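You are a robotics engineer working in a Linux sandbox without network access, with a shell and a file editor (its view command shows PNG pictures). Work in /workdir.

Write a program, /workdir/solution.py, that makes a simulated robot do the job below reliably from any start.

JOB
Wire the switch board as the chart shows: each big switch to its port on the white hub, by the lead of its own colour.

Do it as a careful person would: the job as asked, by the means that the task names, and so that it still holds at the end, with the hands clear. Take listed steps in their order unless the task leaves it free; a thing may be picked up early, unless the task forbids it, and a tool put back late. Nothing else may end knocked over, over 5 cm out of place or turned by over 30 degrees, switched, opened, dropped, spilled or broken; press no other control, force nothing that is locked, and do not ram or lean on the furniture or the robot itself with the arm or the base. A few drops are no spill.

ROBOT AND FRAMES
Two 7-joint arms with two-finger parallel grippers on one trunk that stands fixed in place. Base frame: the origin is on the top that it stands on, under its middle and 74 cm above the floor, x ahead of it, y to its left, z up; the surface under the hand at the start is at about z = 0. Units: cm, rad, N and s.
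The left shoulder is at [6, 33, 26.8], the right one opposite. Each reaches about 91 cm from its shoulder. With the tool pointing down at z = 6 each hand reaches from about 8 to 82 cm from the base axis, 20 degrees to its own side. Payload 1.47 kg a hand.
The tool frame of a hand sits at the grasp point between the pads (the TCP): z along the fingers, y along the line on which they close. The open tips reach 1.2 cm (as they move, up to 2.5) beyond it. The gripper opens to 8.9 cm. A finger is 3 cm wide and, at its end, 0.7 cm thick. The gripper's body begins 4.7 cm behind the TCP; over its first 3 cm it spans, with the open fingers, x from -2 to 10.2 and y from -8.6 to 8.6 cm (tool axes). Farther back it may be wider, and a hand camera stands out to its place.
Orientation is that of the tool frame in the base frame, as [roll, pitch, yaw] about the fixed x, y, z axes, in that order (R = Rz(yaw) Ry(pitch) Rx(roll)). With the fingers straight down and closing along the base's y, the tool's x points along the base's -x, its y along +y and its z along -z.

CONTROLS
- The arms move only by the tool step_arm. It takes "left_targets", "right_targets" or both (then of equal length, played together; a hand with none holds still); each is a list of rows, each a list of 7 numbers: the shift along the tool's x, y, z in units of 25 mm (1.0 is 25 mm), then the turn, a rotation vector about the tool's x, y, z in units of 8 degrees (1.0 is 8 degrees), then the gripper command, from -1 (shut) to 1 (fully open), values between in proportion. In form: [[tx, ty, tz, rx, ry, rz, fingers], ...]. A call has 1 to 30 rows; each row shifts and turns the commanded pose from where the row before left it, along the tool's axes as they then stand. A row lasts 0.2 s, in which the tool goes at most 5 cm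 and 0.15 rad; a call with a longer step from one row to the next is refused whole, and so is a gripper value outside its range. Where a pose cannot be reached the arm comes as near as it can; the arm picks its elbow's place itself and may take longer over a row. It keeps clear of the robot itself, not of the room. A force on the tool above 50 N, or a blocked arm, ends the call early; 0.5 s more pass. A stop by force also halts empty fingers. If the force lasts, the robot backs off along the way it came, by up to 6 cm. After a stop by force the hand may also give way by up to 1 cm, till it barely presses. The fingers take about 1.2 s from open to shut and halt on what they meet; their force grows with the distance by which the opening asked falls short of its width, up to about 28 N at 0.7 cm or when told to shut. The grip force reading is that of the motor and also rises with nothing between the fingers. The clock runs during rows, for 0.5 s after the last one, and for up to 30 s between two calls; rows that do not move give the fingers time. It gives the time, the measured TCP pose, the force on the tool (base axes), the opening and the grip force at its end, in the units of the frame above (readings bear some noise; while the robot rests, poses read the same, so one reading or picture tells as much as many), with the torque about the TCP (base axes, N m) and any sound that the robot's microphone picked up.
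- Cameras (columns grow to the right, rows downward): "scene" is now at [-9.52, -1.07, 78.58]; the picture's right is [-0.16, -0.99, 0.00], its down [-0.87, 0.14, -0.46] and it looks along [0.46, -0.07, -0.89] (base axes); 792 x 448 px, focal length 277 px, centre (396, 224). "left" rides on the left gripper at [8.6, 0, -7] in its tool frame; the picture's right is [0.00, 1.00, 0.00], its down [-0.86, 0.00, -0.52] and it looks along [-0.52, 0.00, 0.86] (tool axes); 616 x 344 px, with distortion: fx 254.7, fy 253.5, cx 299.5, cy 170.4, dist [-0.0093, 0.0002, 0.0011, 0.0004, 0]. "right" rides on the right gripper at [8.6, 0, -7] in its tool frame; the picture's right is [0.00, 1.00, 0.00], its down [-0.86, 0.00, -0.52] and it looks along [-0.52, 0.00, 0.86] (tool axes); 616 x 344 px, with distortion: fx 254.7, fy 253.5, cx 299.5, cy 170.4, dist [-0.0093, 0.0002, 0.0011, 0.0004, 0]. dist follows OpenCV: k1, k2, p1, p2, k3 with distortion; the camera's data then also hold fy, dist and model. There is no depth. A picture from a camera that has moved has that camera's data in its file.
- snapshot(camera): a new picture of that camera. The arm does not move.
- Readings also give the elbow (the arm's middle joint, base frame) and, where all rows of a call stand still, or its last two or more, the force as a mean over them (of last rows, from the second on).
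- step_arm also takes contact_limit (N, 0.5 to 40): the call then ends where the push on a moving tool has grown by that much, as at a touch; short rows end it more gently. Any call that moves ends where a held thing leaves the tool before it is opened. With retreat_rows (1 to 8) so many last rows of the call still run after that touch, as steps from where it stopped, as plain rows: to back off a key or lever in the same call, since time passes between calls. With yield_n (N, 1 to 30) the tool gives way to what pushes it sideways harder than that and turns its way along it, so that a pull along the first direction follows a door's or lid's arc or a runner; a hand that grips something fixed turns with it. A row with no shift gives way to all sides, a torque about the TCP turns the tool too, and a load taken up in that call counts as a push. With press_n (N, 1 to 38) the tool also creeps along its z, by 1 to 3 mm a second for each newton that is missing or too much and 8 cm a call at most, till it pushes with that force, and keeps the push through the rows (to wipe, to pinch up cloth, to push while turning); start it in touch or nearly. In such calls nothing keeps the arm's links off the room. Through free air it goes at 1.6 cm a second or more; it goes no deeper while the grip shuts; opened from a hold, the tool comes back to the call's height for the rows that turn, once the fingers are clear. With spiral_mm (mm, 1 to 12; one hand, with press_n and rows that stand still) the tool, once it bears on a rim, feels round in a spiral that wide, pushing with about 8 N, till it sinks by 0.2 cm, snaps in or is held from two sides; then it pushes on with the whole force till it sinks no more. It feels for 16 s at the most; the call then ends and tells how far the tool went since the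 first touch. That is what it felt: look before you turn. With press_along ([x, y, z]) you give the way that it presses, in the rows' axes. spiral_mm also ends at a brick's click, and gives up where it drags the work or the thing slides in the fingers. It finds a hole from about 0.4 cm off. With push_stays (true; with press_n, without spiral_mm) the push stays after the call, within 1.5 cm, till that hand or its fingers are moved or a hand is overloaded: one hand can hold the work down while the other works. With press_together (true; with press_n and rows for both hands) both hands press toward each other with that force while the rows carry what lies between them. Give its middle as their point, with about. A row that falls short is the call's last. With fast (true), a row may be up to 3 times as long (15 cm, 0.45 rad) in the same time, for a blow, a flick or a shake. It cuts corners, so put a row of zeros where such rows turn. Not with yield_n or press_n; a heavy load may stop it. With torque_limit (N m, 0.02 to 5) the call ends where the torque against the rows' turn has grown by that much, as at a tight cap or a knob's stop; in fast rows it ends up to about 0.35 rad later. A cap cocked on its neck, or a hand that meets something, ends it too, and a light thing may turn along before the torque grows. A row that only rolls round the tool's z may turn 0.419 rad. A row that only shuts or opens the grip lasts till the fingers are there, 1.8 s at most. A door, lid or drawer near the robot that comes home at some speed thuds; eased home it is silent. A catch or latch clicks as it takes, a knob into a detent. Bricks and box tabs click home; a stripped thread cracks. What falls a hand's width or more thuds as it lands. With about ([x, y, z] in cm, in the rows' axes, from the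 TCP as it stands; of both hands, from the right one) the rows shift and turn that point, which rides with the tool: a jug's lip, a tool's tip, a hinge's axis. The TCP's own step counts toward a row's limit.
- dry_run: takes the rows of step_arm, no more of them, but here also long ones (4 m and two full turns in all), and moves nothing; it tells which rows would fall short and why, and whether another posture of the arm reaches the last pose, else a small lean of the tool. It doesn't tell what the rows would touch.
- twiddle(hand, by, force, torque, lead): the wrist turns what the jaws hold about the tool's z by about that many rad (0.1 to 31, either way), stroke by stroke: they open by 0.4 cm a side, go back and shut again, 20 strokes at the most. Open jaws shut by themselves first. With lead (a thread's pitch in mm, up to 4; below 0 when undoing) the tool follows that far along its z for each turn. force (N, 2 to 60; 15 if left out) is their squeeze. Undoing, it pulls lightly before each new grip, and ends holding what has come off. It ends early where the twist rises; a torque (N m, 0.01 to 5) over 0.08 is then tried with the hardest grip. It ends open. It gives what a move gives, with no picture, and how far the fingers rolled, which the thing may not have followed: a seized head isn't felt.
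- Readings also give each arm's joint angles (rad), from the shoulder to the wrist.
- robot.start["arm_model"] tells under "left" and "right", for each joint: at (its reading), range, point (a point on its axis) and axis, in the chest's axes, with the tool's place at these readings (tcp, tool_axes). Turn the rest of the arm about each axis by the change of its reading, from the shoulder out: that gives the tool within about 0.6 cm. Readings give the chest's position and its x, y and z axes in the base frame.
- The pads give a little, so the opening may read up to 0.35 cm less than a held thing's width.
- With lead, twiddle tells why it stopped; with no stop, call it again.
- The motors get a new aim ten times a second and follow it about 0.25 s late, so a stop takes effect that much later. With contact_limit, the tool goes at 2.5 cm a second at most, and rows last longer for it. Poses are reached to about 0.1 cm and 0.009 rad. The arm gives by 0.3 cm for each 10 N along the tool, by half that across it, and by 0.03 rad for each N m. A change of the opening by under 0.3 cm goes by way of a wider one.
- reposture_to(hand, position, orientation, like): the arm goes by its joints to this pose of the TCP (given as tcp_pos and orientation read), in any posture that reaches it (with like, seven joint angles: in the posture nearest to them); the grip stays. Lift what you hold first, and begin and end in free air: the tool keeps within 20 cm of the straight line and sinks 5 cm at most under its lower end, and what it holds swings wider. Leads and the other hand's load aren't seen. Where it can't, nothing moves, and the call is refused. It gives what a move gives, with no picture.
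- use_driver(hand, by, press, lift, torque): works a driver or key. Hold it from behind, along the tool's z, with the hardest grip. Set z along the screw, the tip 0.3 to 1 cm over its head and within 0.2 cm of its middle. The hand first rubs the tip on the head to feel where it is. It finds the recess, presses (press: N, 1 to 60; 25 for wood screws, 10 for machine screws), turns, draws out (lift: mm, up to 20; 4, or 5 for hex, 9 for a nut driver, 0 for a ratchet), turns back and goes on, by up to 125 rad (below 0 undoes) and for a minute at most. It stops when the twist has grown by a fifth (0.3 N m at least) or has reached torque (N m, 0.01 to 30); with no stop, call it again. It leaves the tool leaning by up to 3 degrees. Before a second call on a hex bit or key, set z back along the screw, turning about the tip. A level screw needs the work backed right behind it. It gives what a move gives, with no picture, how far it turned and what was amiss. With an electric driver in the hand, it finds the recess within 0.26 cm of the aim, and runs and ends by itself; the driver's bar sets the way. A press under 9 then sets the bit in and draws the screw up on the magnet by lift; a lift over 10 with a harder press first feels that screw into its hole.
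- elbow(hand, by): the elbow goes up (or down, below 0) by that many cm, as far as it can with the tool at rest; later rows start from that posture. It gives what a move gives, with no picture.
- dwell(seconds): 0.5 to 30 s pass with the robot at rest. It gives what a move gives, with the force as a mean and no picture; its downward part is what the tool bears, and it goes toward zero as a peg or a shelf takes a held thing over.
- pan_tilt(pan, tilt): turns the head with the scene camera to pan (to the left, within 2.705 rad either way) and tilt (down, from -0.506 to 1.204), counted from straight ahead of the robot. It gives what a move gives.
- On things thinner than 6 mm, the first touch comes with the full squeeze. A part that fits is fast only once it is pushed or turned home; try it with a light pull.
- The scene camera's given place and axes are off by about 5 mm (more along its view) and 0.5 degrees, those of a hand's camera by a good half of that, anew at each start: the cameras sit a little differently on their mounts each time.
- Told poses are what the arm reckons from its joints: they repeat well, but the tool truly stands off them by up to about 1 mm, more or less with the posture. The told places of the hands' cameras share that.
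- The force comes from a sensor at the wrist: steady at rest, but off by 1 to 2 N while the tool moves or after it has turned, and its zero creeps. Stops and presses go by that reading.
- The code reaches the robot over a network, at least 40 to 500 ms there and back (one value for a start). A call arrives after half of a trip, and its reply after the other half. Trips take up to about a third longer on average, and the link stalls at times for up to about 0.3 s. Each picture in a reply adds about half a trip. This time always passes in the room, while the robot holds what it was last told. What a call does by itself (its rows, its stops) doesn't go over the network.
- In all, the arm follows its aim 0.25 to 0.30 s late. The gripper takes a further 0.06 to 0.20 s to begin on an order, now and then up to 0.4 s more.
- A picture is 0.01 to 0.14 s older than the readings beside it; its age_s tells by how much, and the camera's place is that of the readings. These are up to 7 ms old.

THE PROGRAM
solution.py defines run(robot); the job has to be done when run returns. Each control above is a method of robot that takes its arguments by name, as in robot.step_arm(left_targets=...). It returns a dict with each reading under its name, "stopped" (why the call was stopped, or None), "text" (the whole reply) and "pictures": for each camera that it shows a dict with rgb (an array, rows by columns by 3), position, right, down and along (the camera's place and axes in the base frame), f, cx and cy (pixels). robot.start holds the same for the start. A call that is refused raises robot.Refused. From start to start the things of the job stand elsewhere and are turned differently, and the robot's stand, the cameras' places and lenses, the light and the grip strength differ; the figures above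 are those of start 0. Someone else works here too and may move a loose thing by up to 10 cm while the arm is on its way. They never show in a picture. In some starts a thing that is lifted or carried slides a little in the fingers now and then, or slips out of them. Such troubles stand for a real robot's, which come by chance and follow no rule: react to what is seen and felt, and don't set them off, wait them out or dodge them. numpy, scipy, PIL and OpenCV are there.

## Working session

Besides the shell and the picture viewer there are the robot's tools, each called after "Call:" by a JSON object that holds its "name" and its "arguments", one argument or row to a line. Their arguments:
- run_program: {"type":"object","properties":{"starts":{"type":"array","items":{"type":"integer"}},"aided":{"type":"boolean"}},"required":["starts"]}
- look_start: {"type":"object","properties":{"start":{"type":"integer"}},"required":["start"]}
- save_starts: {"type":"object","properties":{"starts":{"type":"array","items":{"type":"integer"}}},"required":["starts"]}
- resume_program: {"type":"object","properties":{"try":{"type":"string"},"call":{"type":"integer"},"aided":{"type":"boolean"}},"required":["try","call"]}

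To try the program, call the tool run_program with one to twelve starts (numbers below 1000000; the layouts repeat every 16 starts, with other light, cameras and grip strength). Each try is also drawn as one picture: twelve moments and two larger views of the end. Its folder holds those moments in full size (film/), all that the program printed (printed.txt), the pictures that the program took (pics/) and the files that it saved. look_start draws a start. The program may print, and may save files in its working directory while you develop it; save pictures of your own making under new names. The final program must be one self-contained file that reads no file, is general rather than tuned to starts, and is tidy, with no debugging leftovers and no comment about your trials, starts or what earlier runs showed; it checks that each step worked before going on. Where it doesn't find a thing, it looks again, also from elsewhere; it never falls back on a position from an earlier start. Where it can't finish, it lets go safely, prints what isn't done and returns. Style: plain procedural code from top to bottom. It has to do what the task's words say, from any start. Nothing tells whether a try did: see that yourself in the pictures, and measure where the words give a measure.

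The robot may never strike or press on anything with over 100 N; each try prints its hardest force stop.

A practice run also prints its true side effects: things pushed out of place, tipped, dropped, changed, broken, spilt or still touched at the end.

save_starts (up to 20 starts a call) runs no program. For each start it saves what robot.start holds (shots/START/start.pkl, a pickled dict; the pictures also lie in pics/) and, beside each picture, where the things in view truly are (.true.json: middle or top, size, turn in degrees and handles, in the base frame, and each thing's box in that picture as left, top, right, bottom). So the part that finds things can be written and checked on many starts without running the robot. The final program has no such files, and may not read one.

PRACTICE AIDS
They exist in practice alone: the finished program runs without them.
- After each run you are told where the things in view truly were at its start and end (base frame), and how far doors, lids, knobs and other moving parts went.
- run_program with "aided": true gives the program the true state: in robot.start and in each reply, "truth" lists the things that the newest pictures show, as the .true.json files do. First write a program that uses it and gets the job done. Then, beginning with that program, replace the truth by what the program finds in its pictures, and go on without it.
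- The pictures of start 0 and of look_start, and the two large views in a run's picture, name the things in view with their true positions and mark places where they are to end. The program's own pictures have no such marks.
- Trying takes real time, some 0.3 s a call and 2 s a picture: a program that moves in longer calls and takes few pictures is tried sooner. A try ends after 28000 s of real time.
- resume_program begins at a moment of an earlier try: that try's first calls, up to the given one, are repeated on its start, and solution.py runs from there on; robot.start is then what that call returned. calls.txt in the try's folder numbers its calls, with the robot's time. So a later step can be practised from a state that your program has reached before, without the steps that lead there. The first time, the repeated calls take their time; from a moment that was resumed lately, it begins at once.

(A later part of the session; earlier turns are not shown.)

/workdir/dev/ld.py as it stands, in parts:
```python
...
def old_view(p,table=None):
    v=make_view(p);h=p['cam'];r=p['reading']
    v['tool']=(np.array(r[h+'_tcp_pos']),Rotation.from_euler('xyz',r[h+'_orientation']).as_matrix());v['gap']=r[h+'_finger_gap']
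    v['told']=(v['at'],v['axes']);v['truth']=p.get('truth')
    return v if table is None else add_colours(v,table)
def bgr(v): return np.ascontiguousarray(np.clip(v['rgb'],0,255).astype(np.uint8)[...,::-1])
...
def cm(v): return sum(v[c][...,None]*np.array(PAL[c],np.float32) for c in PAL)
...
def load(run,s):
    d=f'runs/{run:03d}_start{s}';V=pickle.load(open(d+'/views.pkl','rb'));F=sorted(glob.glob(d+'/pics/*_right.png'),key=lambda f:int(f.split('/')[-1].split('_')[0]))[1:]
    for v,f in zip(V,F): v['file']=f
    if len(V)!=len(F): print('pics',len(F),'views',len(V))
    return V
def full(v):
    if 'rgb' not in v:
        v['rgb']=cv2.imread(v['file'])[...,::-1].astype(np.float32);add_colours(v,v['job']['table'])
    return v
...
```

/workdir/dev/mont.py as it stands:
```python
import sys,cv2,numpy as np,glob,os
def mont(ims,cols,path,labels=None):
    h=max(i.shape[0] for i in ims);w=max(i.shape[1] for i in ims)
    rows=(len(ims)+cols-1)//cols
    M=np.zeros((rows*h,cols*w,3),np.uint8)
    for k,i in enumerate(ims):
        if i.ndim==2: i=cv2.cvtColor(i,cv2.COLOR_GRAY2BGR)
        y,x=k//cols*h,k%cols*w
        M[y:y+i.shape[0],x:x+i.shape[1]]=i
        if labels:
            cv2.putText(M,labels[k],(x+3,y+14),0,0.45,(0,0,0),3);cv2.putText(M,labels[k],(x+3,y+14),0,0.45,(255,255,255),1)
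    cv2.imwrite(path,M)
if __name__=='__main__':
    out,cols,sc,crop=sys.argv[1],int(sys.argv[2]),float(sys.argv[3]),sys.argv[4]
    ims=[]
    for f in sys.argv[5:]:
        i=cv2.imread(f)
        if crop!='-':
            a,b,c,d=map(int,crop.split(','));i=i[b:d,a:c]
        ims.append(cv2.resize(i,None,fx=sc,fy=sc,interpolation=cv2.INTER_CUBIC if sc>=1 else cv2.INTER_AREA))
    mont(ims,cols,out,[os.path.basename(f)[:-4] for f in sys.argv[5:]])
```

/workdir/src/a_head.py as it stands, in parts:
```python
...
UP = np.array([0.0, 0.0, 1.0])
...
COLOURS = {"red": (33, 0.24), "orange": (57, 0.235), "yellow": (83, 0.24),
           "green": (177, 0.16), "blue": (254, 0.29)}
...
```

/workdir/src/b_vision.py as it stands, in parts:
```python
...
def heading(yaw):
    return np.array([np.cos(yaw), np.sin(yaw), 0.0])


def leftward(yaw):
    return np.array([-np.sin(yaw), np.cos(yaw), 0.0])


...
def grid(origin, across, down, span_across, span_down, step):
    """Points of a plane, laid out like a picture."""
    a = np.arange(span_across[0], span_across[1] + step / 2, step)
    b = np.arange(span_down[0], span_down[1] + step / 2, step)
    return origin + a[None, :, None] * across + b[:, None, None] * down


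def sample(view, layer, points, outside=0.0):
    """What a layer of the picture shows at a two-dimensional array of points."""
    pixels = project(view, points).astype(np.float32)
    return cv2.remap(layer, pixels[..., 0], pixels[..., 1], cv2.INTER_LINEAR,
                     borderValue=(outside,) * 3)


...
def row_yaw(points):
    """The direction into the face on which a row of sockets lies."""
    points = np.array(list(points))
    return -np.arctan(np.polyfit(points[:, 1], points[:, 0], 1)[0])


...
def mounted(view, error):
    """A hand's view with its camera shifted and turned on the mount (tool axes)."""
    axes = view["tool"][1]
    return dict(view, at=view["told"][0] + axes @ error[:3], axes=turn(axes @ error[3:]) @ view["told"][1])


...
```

View /workdir/v/b.png

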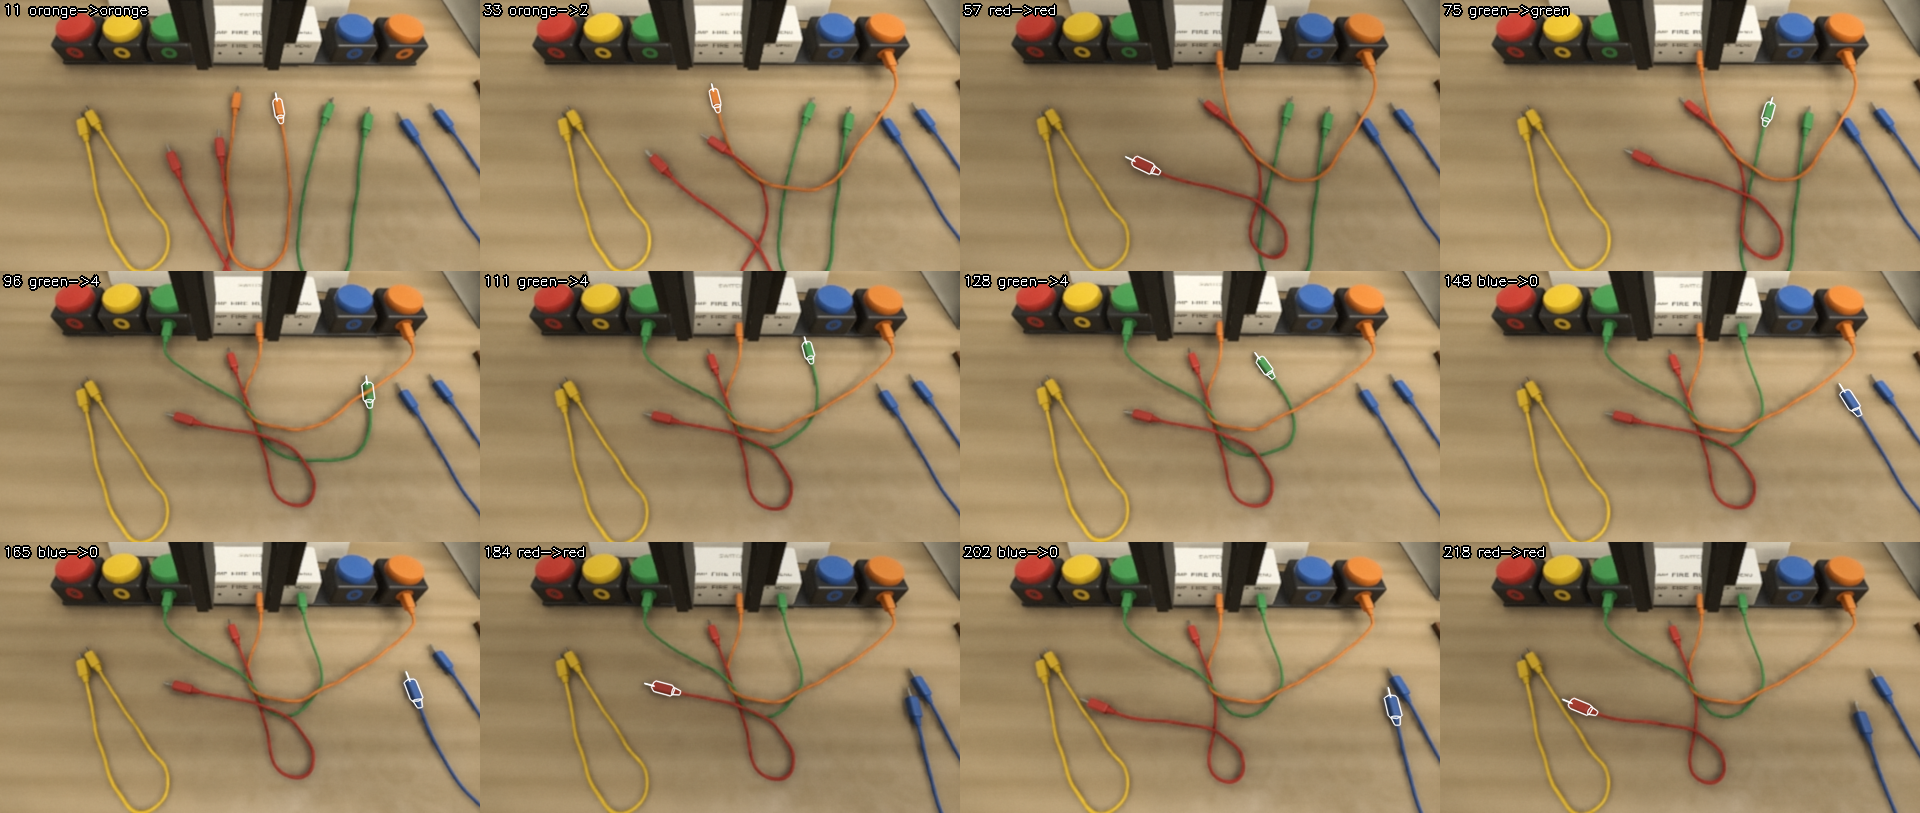

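View /workdir/v/a.png

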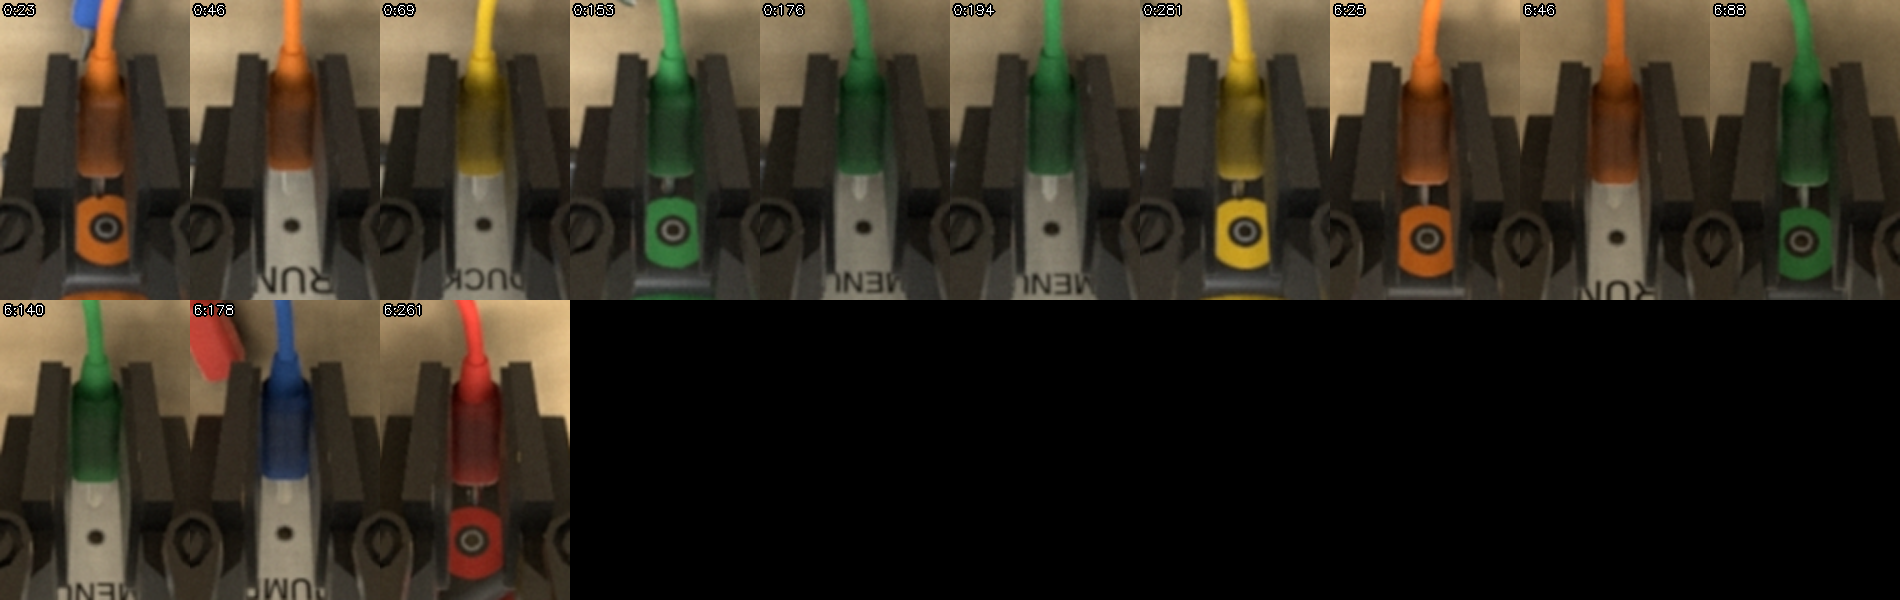

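```bash
cd /workdir && cat > dev/t9.py <<'E'
exec(open('dev/ld.py').read())
C=pickle.load(open('dev/cal005b.pkl','rb'))
ims=[];lb=[]
for s in C:
    P=pickle.load(open(f'runs/005_start{s}/mypics.pkl','rb'))
    err,so,tab=C[s];yaw=row_yaw(so.values())
    v=mounted(old_view(P[0],tab),err)
    pts=grid(so[1]*[1,1,0]+0.4*UP,-leftward(yaw),-heading(yaw),(-32,32),(3,35),0.1)
    im=sample(v,v['rgb'],pts)[...,::-1]*1.3
    o={}
    for c in COLOURS:
        L,n=ndimage.label(sample(v,v[c],pts)>0.1,np.ones((3,3)));o[c[0]]=int((np.bincount(L.ravel())[1:]>60).sum())
    print(s,o)
    ims.append(np.clip(im,0,255).astype(np.uint8));lb.append(str(s))
mont(ims,3,'v/a.png',lb)
E
python3 dev/t9.py
```

```text
0 {'r': 3, 'o': 3, 'y': 2, 'g': 1, 'b': 3}
1 {'r': 2, 'o': 2, 'y': 2, 'g': 2, 'b': 3}
2 {'r': 3, 'o': 2, 'y': 2, 'g': 1, 'b': 2}
3 {'r': 1, 'o': 1, 'y': 1, 'g': 3, 'b': 2}
4 {'r': 2, 'o': 2, 'y': 1, 'g': 1, 'b': 1}
5 {'r': 3, 'o': 2, 'y': 2, 'g': 2, 'b': 2}
6 {'r': 2, 'o': 2, 'y': 1, 'g': 1, 'b': 2}
7 {'r': 1, 'o': 1, 'y': 1, 'g': 1, 'b': 1}
9 {'r': 1, 'o': 1, 'y': 3, 'g': 1, 'b': 2}
11 {'r': 2, 'o': 1, 'y': 2, 'g': 2, 'b': 4}
12 {'r': 1, 'o': 1, 'y': 1, 'g': 1, 'b': 1}
14 {'r': 2, 'o': 2, 'y': 1, 'g': 2, 'b': 2}
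```

View /workdir/v/a.png

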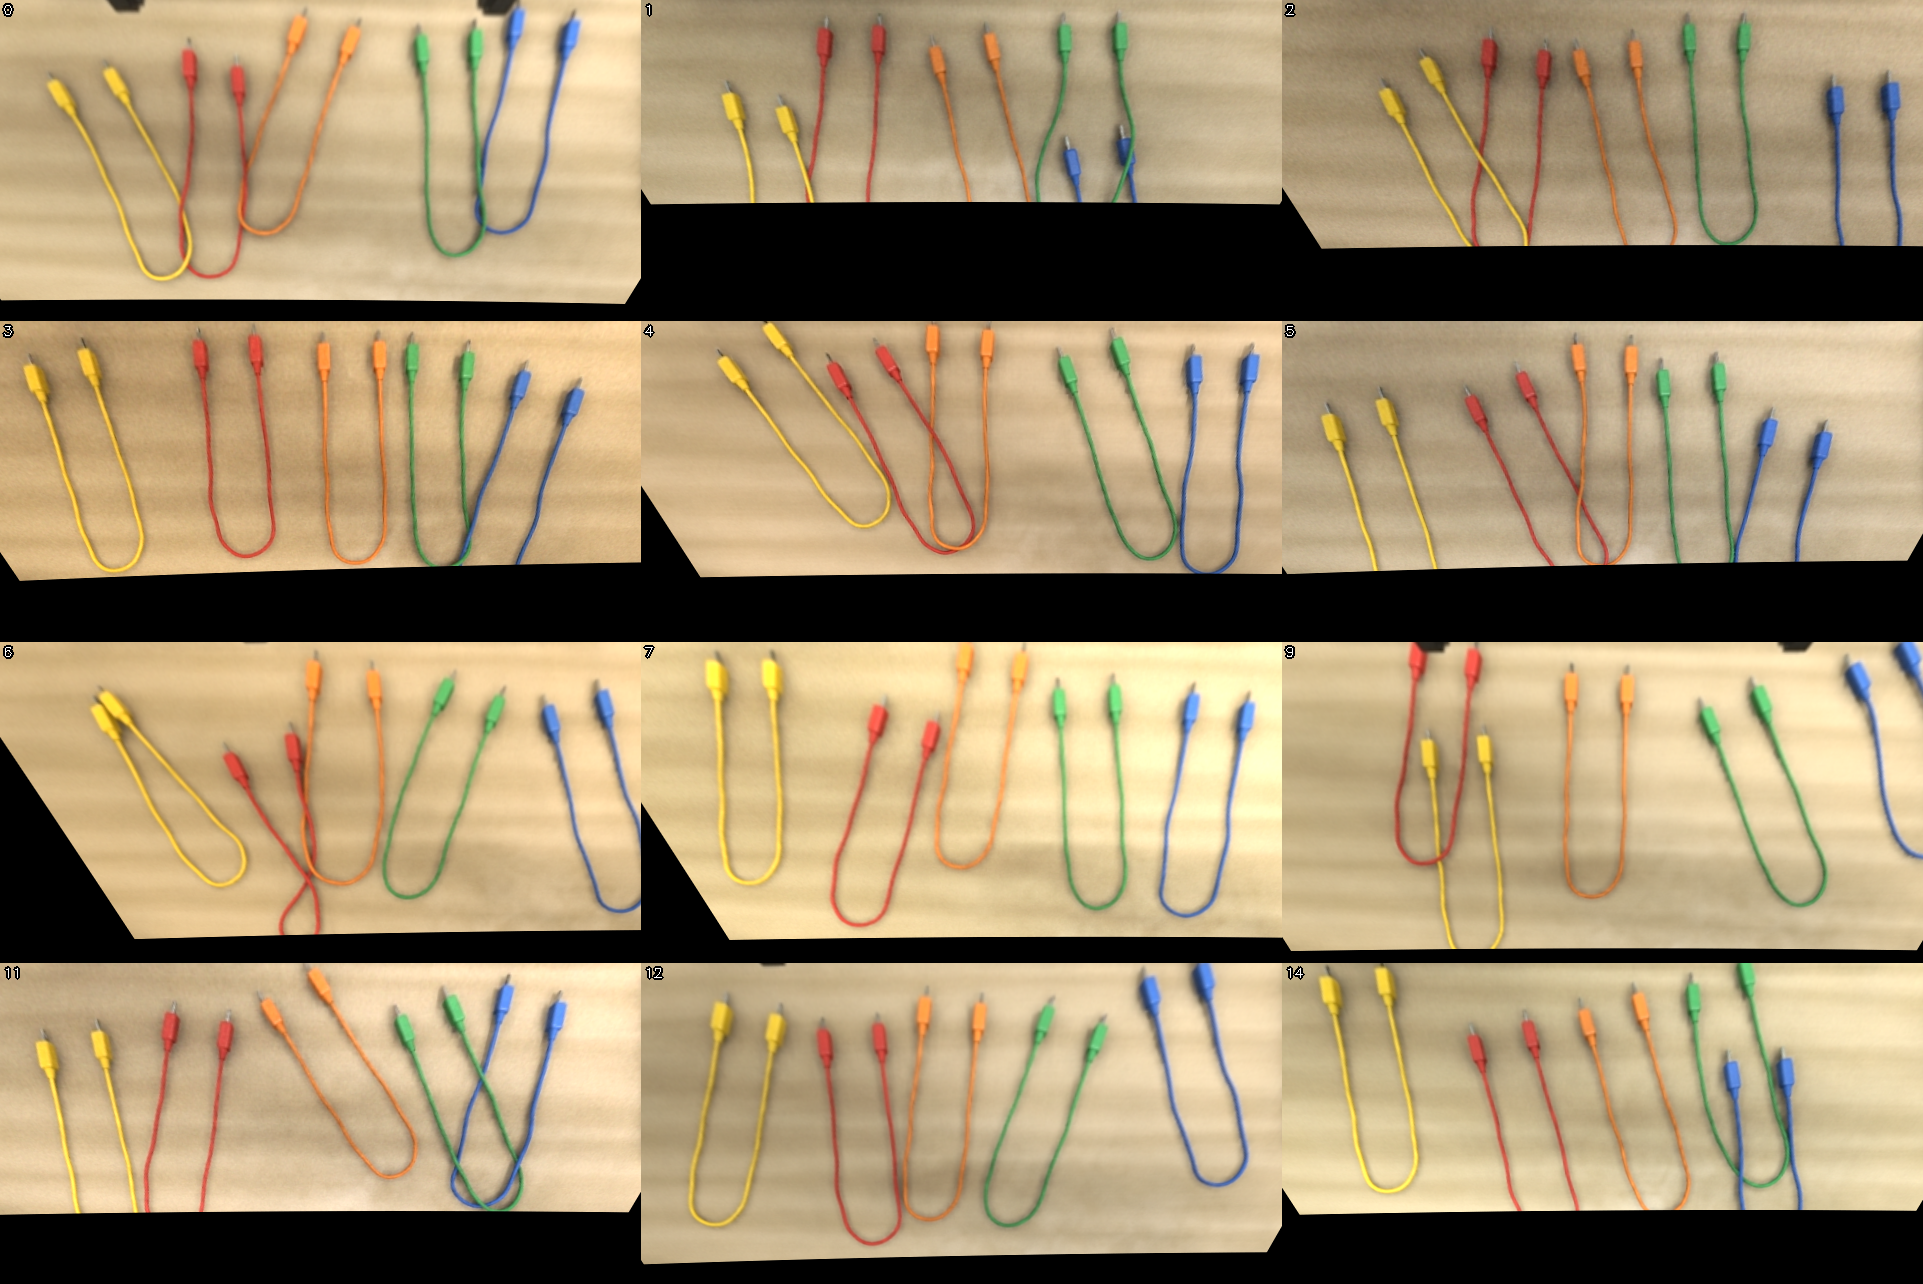

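```bash
cd /workdir && grep -h -A3 "> insert  0" runs/006_start[06]/log.txt | cut -c1-200; grep -h -A1 "held_plug.*blue" runs/006_start[06]/log.txt | grep "held " | cut -c1-40; cat > dev/t10.py <<'E'
exec(open('dev/ld.py').read())
ims=[];lb=[]
for s in (0,6):
    for v in load(6,s):
        for nm,ar,r in v.get('res',[]):
            if nm=='held_plug' and (not r or v['n']<50):
                full(v);ims.append(cv2.resize(np.hstack([np.clip(bgr(v)[170:290,275:330]*1.5,0,255),cm(v)[170:290,275:330]]).astype(np.uint8),None,fx=2,fy=2));lb.append(f"{s}:{v['n']} {r}")
mont(ims,8,'v/a.png',lb)
E
python3 dev/t10.py
```

```text
 > insert  0 ([-0.6   0.    2.06], [-1. -0. -0.])
  #333 t 740.10 [42.02  2.73  8.68] R[ 0.01  0.   -0.  ] F [-0.5 -0.6  0.5] gap 1.20 j7 -2.70 {contact_limit:6} stopped in row 10 (right hand): the force on the tool changed by as much as was asked; t
 < insert False 
 > clear_spot  <view 322> blue [ 41.29 -19.55   0.6   -0.14   0.     0.  ]
--
 > insert  0 ([-0.54  0.    2.04], [-1. -0.  0.])
  #352 t 797.70 [42.11  2.74  8.64] R[0.01 0.   0.  ] F [ 0.4 -1.3  0.6] gap 1.20 j7 -2.65 {contact_limit:6} stopped in row 10 (right hand): the force on the tool changed by as much as was asked; the 
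 < insert False 
 > clear_spot  <view 339> blue [ 38.37 -19.67   0.6   -0.29   0.     0.  ]
--
 > insert  0 ([-0.46 -0.    2.08], [-1.  0.  0.])
  #177 t 336.90 [41.33 15.49  5.4 ] R[-0.01  0.    0.  ] F [-0.1 -0.3  0. ] gap 1.18 j7 -2.23 {contact_limit:6}
  look 178 insert
  > held_plug  <view 178> blue ([-0.46 -0.    2.08], [-1.  0.  0.])
  held -0.01 0.85 1.20 [ 41.28 -19.58   
  held -0.04 0.89 1.20 [ 38.36 -19.71   
  held -0.03 0.74 1.18 [ 34.64 -10.35   
  held -0.10 0.76 1.18 [31.84 -9.95  0.6
   held -0.05 0.62 1.18 [41.79 15.49  3.
  held -0.02 0.61 1.18 [ 29.65 -11.82   
  held -0.08 0.68 1.18 [27.74 -9.61  0.6
```

View /workdir/v/a.png

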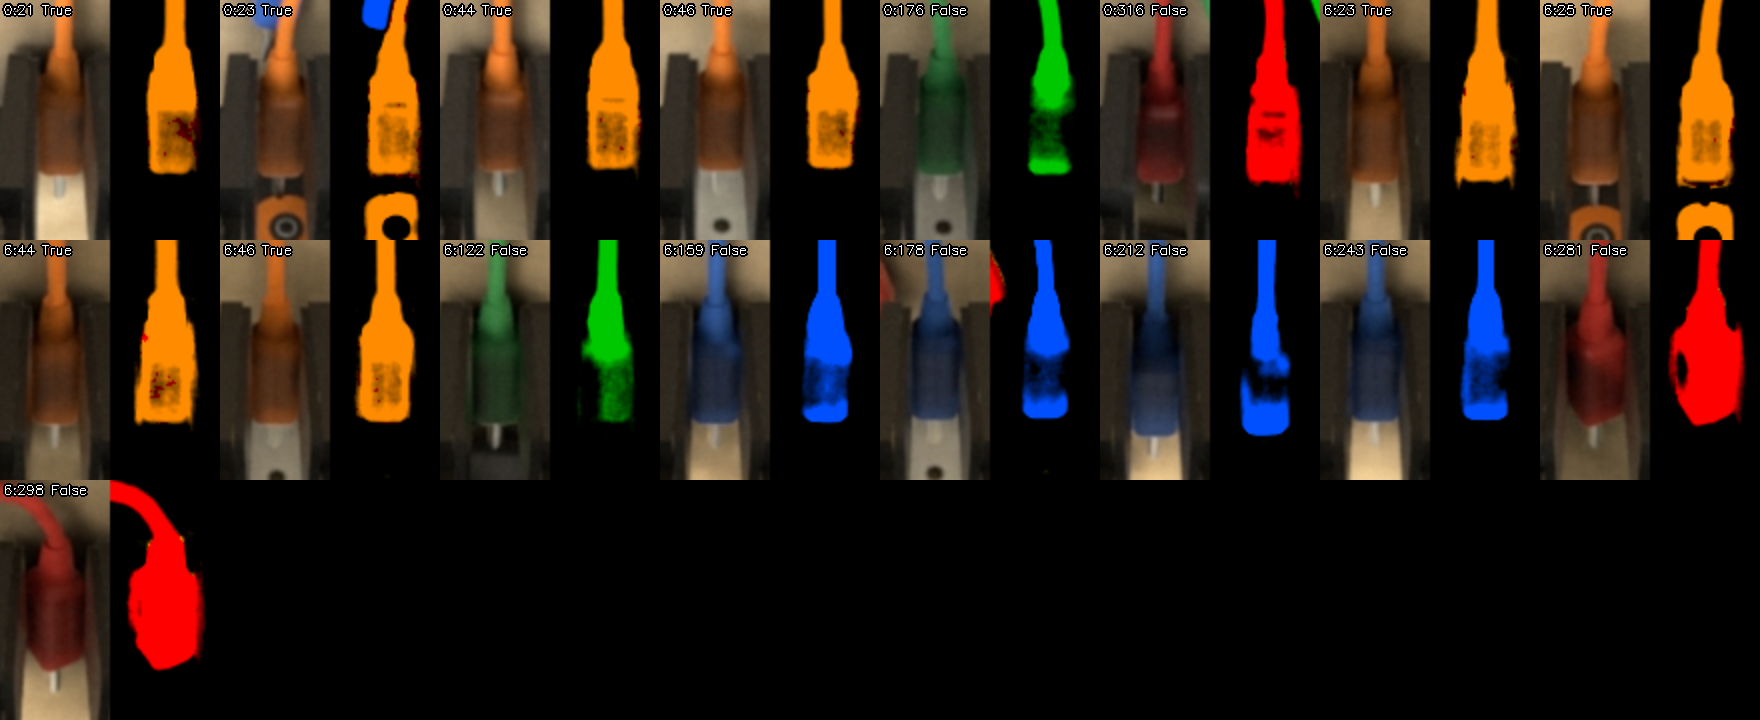

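```bash
cd /workdir && ls && ls src dev runs && cat mk.sh && wc -l src/* && cat src/a_head.py src/b_vision.py
```

```text
dev
mk.sh
pics
runs
shots
solution.py
src
start0
v
dev:
bm.py
cal005.pkl
cal005b.pkl
cam.py
head.py
ins.py
ld.py
m1.py
m2.py
m3.py
mont.py
surv.py
t1.py
t10.py
t2.py
t3.py
t4.py
t5.py
t6.py
t7.py
t8.py
t9.py
vw.py

runs:
002_start0
003_start0
004_start0
005_start0
005_start1
005_start11
005_start12
005_start14
005_start2
005_start3
005_start4
005_start5
005_start6
005_start7
005_start9
006_start0
006_start6
007_start0

src:
a_head.py
b_vision.py
c_plugs.py
d_motion.py
e_job.py
z_dev.py
#!/bin/sh
cd /workdir
if [ "$1" = final ]; then cat src/[a-y]_*.py > solution.py; else cat src/[a-z]_*.py > solution.py; fi
python3 -c "import solution" && wc -l solution.py
   56 src/a_head.py
  294 src/b_vision.py
  125 src/c_plugs.py
   93 src/d_motion.py
  324 src/e_job.py
   85 src/z_dev.py
  977 total
"""Wire the switch board as its chart shows.

The left hand is raised out of the way. The right hand finds the board, reads the chart and the
hub's labels, and then takes the ten plugs one by one from the table and pushes each into its
socket until it snaps home. Lengths are in cm, angles in rad, forces in N; places are in the
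base frame.
"""
import itertools

import cv2
import numpy as np
from scipy import ndimage
from scipy.optimize import least_squares, linear_sum_assignment
from scipy.spatial.transform import Rotation

UP = np.array([0.0, 0.0, 1.0])
LEVEL = np.array([1.0, 1.0, 0.0])
SIGNS = np.array(list(itertools.product((1, -1), repeat=3)))

# Each colour as seen against the table's own colour: direction (degrees) and strength.
COLOURS = {"red": (33, 0.24), "orange": (57, 0.235), "yellow": (83, 0.24),
           "green": (177, 0.16), "blue": (254, 0.29)}

# A plug along its own axis, counted from the middle of its body.
BODY = np.array([1.37, 0.6, 0.6])    # half sizes
SLEEVE_END = -2.28
PIN_TIP = 2.75
PIN_LENGTH = 1.4
CIRCLE = np.array([(0, np.cos(angle), np.sin(angle)) for angle in np.arange(10) * np.pi / 5])
BODY_CORNERS = np.concatenate([SIGNS * (BODY - 0.24 + 0.24 * axis) for axis in np.eye(3)])
SLEEVE_CORNERS = np.r_[0.48 * CIRCLE + [-BODY[0], 0, 0], 0.28 * CIRCLE + [SLEEVE_END, 0, 0]]
STUB_CORNERS = np.r_[0.2 * CIRCLE + [SLEEVE_END, 0, 0], 0.2 * CIRCLE + [SLEEVE_END - 0.8, 0, 0]]

# How far a fit may change a plug's pose [x, y, z, yaw, pitch, roll].
FLAT = (1, 1, 0, 0.5, 0, 0)
FREE = (1, 1, 0.5, 0.5, 0.2, 0.1)

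# The board and the chart.
SOCKET_Z = 3.3
CAP_Z, CAP_RADIUS, CAP_SETBACK = 5.8, 2.2, 3.0
RING_RADII = (0.55, 1.12)
PORT_RADIUS = 0.25
LABEL_RISE = 1.55
CHART_LEAN = 0.45

# The arm.
SHOULDER = np.array([6.0, -33.0, 0.0])
WRIST_LENGTH = 24.7    # from the wrist to the grasp point
REACH = 69.0           # from the shoulder to the wrist, with some to spare
TRAVEL_Z = 9.5         # at this height the fingers and a held plug clear the board
FINGER_TIP, FINGER_HALF_WIDTH, FINGER_THICKNESS = 2.42, 1.6, 0.7
WIDE, AJAR, SHUT = 8.9, 2.3, 0.0

# Edges of a wide open finger in the tool frame, with y counted from the pad.
FINGER_EDGES = [((1.62, 0.27, 0.9), (1.62, 0.52, 0.9)), ((0.9, 0.05, 1.16), (-0.9, 0.05, 1.16)),
                ((-1.57, 0.05, 0.6), (-1.57, 0.05, -1.2)), ((1.62, 0.65, -0.1), (1.62, 0.65, 0.8))]


# ---------------------------------------------------------------- geometry and pictures

def heading(yaw):
    return np.array([np.cos(yaw), np.sin(yaw), 0.0])


def leftward(yaw):
    return np.array([-np.sin(yaw), np.cos(yaw), 0.0])


def wrap(angle):
    return (angle + np.pi) % (2 * np.pi) - np.pi


def turn(rotvec):
    return Rotation.from_rotvec(rotvec).as_matrix()


def tool_axes(yaw, lean=0.0):
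    """Fingers down, the camera looking toward yaw; lean tips the fingers ahead."""
    return turn([0, 0, yaw]) @ turn([0, -lean, 0]) @ np.diag([-1.0, 1.0, -1.0])


def make_view(picture):
    return {"rgb": np.asarray(picture["rgb"], np.float32),
            "at": np.array(picture["position"], float),
            "axes": np.array([picture["right"], picture["down"], picture["along"]], float).T,
            "focal": np.array([picture["f"], picture.get("fy", picture["f"])]),
            "centre": np.array([picture["cx"], picture["cy"]]),
            "dist": np.array(picture.get("dist", np.zeros(5)), float)}


def project(view, points):
    local = (np.asarray(points, float) - view["at"]) @ view["axes"]
    depth = np.maximum(local[..., 2], 0.3 * np.hypot(local[..., 0], local[..., 1]) + 1e-6)
    x, y = local[..., 0] / depth, local[..., 1] / depth
    k1, k2, p1, p2, k3 = view["dist"]
    r = x * x + y * y
    gain = 1 + r * (k1 + r * (k2 + r * k3))
    bent = np.stack([x * gain + 2 * p1 * x * y + p2 * (r + 2 * x * x),
                     y * gain + p1 * (r + 2 * y * y) + 2 * p2 * x * y], -1)
    return bent * view["focal"] + view["centre"]


def rays(view, pixels):
    flat = ((np.asarray(pixels, float) - view["centre"]) / view["focal"]).reshape(-1, 1, 2)
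    flat = cv2.undistortPoints(flat, np.eye(3), view["dist"]).reshape(-1, 2)
    out = np.c_[flat, np.ones(len(flat))] @ view["axes"].T
    out /= np.linalg.norm(out, axis=1, keepdims=True)
    return out.reshape(np.shape(pixels)[:-1] + (3,))


def point_at_height(view, pixel, height):
    ray = rays(view, pixel)
    return view["at"] + ray * (height - view["at"][2]) / ray[2]


def grid(origin, across, down, span_across, span_down, step):
    """Points of a plane, laid out like a picture."""
    a = np.arange(span_across[0], span_across[1] + step / 2, step)
    b = np.arange(span_down[0], span_down[1] + step / 2, step)
    return origin + a[None, :, None] * across + b[:, None, None] * down


def sample(view, layer, points, outside=0.0):
    """What a layer of the picture shows at a two-dimensional array of points."""
    pixels = project(view, points).astype(np.float32)
    return cv2.remap(layer, pixels[..., 0], pixels[..., 1], cv2.INTER_LINEAR,
                     borderValue=(outside,) * 3)


def table_colour(view, middle):
    seen = sample(view, view["rgb"], grid(middle, heading(0), leftward(0), (-6, 6), (-20, 20), 0.5))
    return np.median(seen[seen.max(axis=2) > 60], axis=0)


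def add_colours(view, table):
    """Adds, for each lead colour, the share of every pixel that shows it."""
    smooth = cv2.GaussianBlur(view["rgb"], (0, 0), 0.6)
    share = (smooth + 1) / table
    share /= share.sum(axis=2, keepdims=True)
    a = (share[..., 0] - share[..., 1]) / np.sqrt(2)
    b = (share[..., 0] + share[..., 1] - 2 * share[..., 2]) / np.sqrt(6)
    view["tint"] = np.hypot(a, b).astype(np.float32)
    view["grey"] = view["rgb"].mean(axis=2)
    nearest = np.argmin([abs(wrap(np.arctan2(b, a) - np.radians(way))) for way, _ in COLOURS.values()], 0)
    lit = np.clip((np.ptp(smooth, axis=2) - 10) / 8, 0, 1)
    for index, (colour, (_, strength)) in enumerate(COLOURS.items()):
        amount = np.clip(2 * view["tint"] / strength - 0.5, 0, 1)
        view[colour] = (amount * lit * (nearest == index)).astype(np.float32)
    view["fingers"] = ((smooth.max(axis=2) < 0.55 * table.mean()) & (view["tint"] < 0.12)).astype(np.float32)
    view["fingers"][:round(view["centre"][1])] = 0
    return view


def peak(scores):
    """Row and column of the highest score, finer than a cell, and that score."""
    row, col = np.unravel_index(np.argmax(scores), scores.shape)
    blobs, _ = ndimage.label(scores > scores[row, col] - 0.1)
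    weight = (scores - scores[row, col] + 0.1) * (blobs == blobs[row, col])
    return np.array(ndimage.center_of_mass(weight)), scores[row, col]


# ---------------------------------------------------------------- the board and the chart

def find_switch_row(view):
    """Rough places of the five switches' sockets from their round caps, or None."""
    step = 0.25
    points = grid(CAP_Z * UP, leftward(0), heading(0), (-50, 55), (20, 75), step)
    caps = {}
    for colour in COLOURS:
        radius = ndimage.distance_transform_edt(sample(view, view[colour], points) > 0.4) * step
        radius = ndimage.gaussian_filter(radius, 1.5)
        tops = (radius == ndimage.maximum_filter(radius, 15)) & (abs(radius - CAP_RADIUS) < 1.0)
        caps[colour] = points[tops][np.argsort(abs(radius[tops] - CAP_RADIUS))[:4]]
    best, row = 0.8, None
    for choice in itertools.product(*caps.values()):
        choice = np.array(choice)
        if np.diff(np.sort(choice[:, 1])).min() > 2 * CAP_RADIUS:
            yaw = row_yaw(choice)
            scatter = np.std(choice @ heading(yaw))
            if scatter < best:
                best, row = scatter, choice - CAP_SETBACK * heading(yaw) + (SOCKET_Z - CAP_Z) * UP
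    return None if row is None else dict(zip(COLOURS, row))


def row_yaw(points):
    """The direction into the face on which a row of sockets lies."""
    points = np.array(list(points))
    return -np.arctan(np.polyfit(points[:, 1], points[:, 0], 1)[0])


def face_patch(place, yaw, half_width, half_height, step):
    return grid(place, -leftward(yaw), -UP, (-half_width, half_width), (-half_height, half_height), step)


def disc(radius, half_size, step):
    span = np.arange(-half_size, half_size + step / 2, step)
    return np.clip((radius - np.hypot(*np.meshgrid(span, span))) / 0.12 + 0.5, 0, 1).astype(np.float32)


def in_clear_view(view, place):
    """Whether a place shows in a hand's picture, away from its edges and from the fingers."""
    col, row = project(view, place)
    return 30 < col < view["grey"].shape[1] - 30 and 20 < row < view["centre"][1] + 25


def find_socket(view, place, yaw, name, reach, narrow=False):
    """The pixel of a socket near a place: a switch's ring, named by its colour, or a numbered port.

    With narrow, only as much of a ring is used as shows between the fingers."""
    step = 0.025
    if name not in COLOURS:
        size, layer = 0.45, view["grey"]
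        pattern = -disc(PORT_RADIUS, size, step)
    else:
        size, layer = (0.75 if narrow else 1.4), view[name]
        pattern = disc(RING_RADII[1], size, step) - disc(RING_RADII[0], size, step)
    patch = sample(view, layer, face_patch(place, yaw, reach + size, reach + size, step))
    (row, col), score = peak(cv2.matchTemplate(patch, pattern, cv2.TM_CCOEFF_NORMED))
    if score < 0.7 or np.ptp(patch) < 0.3:
        return None
    return project(view, place - (col * step - reach) * leftward(yaw) - (row * step - reach) * UP)


def find_ports(view, place, yaw):
    """The pixels of the hub's evenly spaced ports around a place, left to right, or None."""
    step, size = 0.05, 0.5
    points = face_patch(place, yaw, 10.5, 1.3, step)
    patch = sample(view, view["grey"], points)
    scores = cv2.matchTemplate(patch, -disc(PORT_RADIUS, size, step), cv2.TM_CCOEFF_NORMED)
    rim = round(size / step)
    tops = (scores == ndimage.maximum_filter(scores, 31)) & (scores > 0.7)
    spots = points[rim:-rim, rim:-rim][tops][np.argsort(-scores[tops])[:8]]
    for row in itertools.combinations(sorted(spots, key=lambda spot: -spot[1]), len(COLOURS)):
        if np.ptp(np.diff(row, axis=0), axis=0).max() < 0.25:
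            pixels = [find_socket(view, spot, yaw, number, 0.2) for number, spot in enumerate(row)]
            if all(pixel is not None for pixel in pixels):
                return pixels
    return None


def word_shape(patch):
    """The dark lettering of an upright patch, without its frame and brought to one size, or None."""
    ink = np.clip(1 - patch / max(np.percentile(patch, 80), 1), 0, 1)
    ink = np.maximum(ink - ndimage.maximum_filter(ink, (1, 7)).min(axis=0), 0)
    ink = np.maximum(ink - ndimage.grey_opening(ink, (1, ink.shape[1] // 3)), 0)
    parts, _ = ndimage.label(ink > 0.5 * np.percentile(ink, 98))
    height, width = ink.shape
    letters = [(rows, cols) for rows, cols in ndimage.find_objects(parts)
               if rows.start < height / 2 < rows.stop and rows.stop - rows.start > 0.25 * height
               and cols.start > 0 and cols.stop < width]
    if not letters:
        return None
    top, bottom = np.median([(rows.start, rows.stop) for rows, _ in letters], axis=0).astype(int)
    word = ink[top:bottom, min(c.start for _, c in letters):max(c.stop for _, c in letters)]
    word = cv2.GaussianBlur(cv2.resize(word, (64, 16), interpolation=cv2.INTER_AREA), (0, 0), 1.0)
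    word -= word.mean()
    return word.ravel() / np.linalg.norm(word)


def chart_words(view, place, yaw):
    """For each colour, the word that the chart behind a place shows right of its drawn lead, or None."""
    right, down = -leftward(yaw), -np.cos(CHART_LEAN) * UP - np.sin(CHART_LEAN) * heading(yaw)
    points = grid(place * LEVEL + 10 * heading(yaw), right, down, (-28, 22), (-28, -5.5), 0.1)
    ends = []
    for colour in COLOURS:
        drawn = points[ndimage.binary_opening(sample(view, view[colour], points) > 0.3, iterations=2)]
        if len(drawn) == 0:
            return None
        ends.append(drawn[drawn @ right > np.max(drawn @ right) - 1.6].mean(axis=0))
    if np.ptp(np.array(ends) @ right) > 2:
        return None
    words = [word_shape(sample(view, view["grey"], grid(end, right, down, (1.6, 12.6), (-1.3, 1.3), 0.05)))
             for end in ends]
    return None if any(word is None for word in words) else dict(zip(COLOURS, words))


def match_labels(words, view, ports, yaw):
    """For each colour, the number of the port whose label is the chart's word, or None."""
    half = np.linalg.norm(ports[1] - ports[0]) / 2
    labels = [word_shape(sample(view, view["grey"], face_patch(port + LABEL_RISE * UP, yaw, half, 0.65, 0.02)))
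              for port in ports]
    if any(label is None for label in labels):
        return None
    likeness = np.array(list(words.values())) @ np.array(labels).T
    rows, cols = linear_sum_assignment(-likeness)
    DBG['like']=likeness;DBG['labels']=labels
    if likeness[rows, cols].mean() < 0.5 or (likeness.argmax(axis=1) == cols).sum() < len(cols) - 1:
        return None
    return dict(zip(words, cols))


# ---------------------------------------------------------------- where a hand's camera sits

def mounted(view, error):
    """A hand's view with its camera shifted and turned on the mount (tool axes)."""
    axes = view["tool"][1]
    return dict(view, at=view["told"][0] + axes @ error[:3], axes=turn(axes @ error[3:]) @ view["told"][1])


def finger_outline(views):
    """Points on the open fingers' edges, the pixels at which they show, and the edges' normals."""
    view = views[0]
    place, axes = view["tool"]
    light = cv2.GaussianBlur(np.max([v["grey"] for v in views], axis=0), (0, 0), 0.7)
    points, normals = [], []
    for side, edge in itertools.product((1, -1), FINGER_EDGES):
        line = place + ((np.linspace(*edge, 6) + [0, view["gap"] / 2, 0]) * [1, side, 1]) @ axes.T
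        du, dv = np.diff(project(view, line[[0, -1]]), axis=0)[0]
        points += list(line)
        normals += [np.array([-dv, du]) / np.hypot(du, dv)] * len(line)
    points, normals = np.array(points), np.array(normals)
    pixels = project(view, points)
    middles = np.repeat([half.mean(axis=0) for half in np.split(pixels, 2)], len(pixels) // 2, axis=0)
    normals *= np.sign(((pixels - middles) * normals).sum(axis=1))[:, None]

    def contrast(at):
        outer, inner = [ndimage.map_coordinates(light, np.moveaxis(at + s * normals, -1, 0)[::-1], order=1)
                        for s in (1, -1)]
        return outer - inner

    shifts = np.array(list(itertools.product(np.arange(-0.8, 0.81, 0.07), repeat=3)))
    tried = project(view, points + shifts[:, None])
    pixels = tried[np.argmax(np.minimum(contrast(tried), 40).sum(axis=1))]
    offsets = np.arange(-3, 3.01, 0.2)
    profile = contrast(pixels + offsets[:, None, None] * normals)
    weight = np.maximum(profile - 0.6 * profile.max(axis=0), 1e-9)
    return points, pixels + (offsets @ weight / weight.sum(axis=0))[:, None] * normals, normals


def fit_mount(views, sightings, sockets):
    """The camera's error on its mount and the sockets' places, from the fingers' outline and
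    from sightings (view, socket's name, pixel) of the sockets, which lie in one level row."""
    points, pixels, normals = finger_outline(views)
    names = list(sockets)
    yaw = row_yaw(sockets.values())
    places = np.array(list(sockets.values()))

    def row(x):
        return {name: x[7] * heading(x[6]) + offset * leftward(x[6]) + SOCKET_Z * UP
                for name, offset in zip(names, x[8:])}

    def misfit(x):
        at = row(x)
        edges = ((project(mounted(views[0], x[:6]), points) - pixels) * normals).sum(axis=1)
        seen = [project(mounted(view, x[:6]), at[name]) - pixel for view, name, pixel in sightings]
        return np.concatenate([edges, *seen, x[:3] / 0.5, x[3:6] / 0.006])

    start = np.r_[np.zeros(6), yaw, np.mean(places @ heading(yaw)), places @ leftward(yaw)]
    fit = least_squares(misfit, start, loss="soft_l1")
    return fit.x[:6], row(fit.x), np.sqrt(np.mean(fit.fun ** 2))
```

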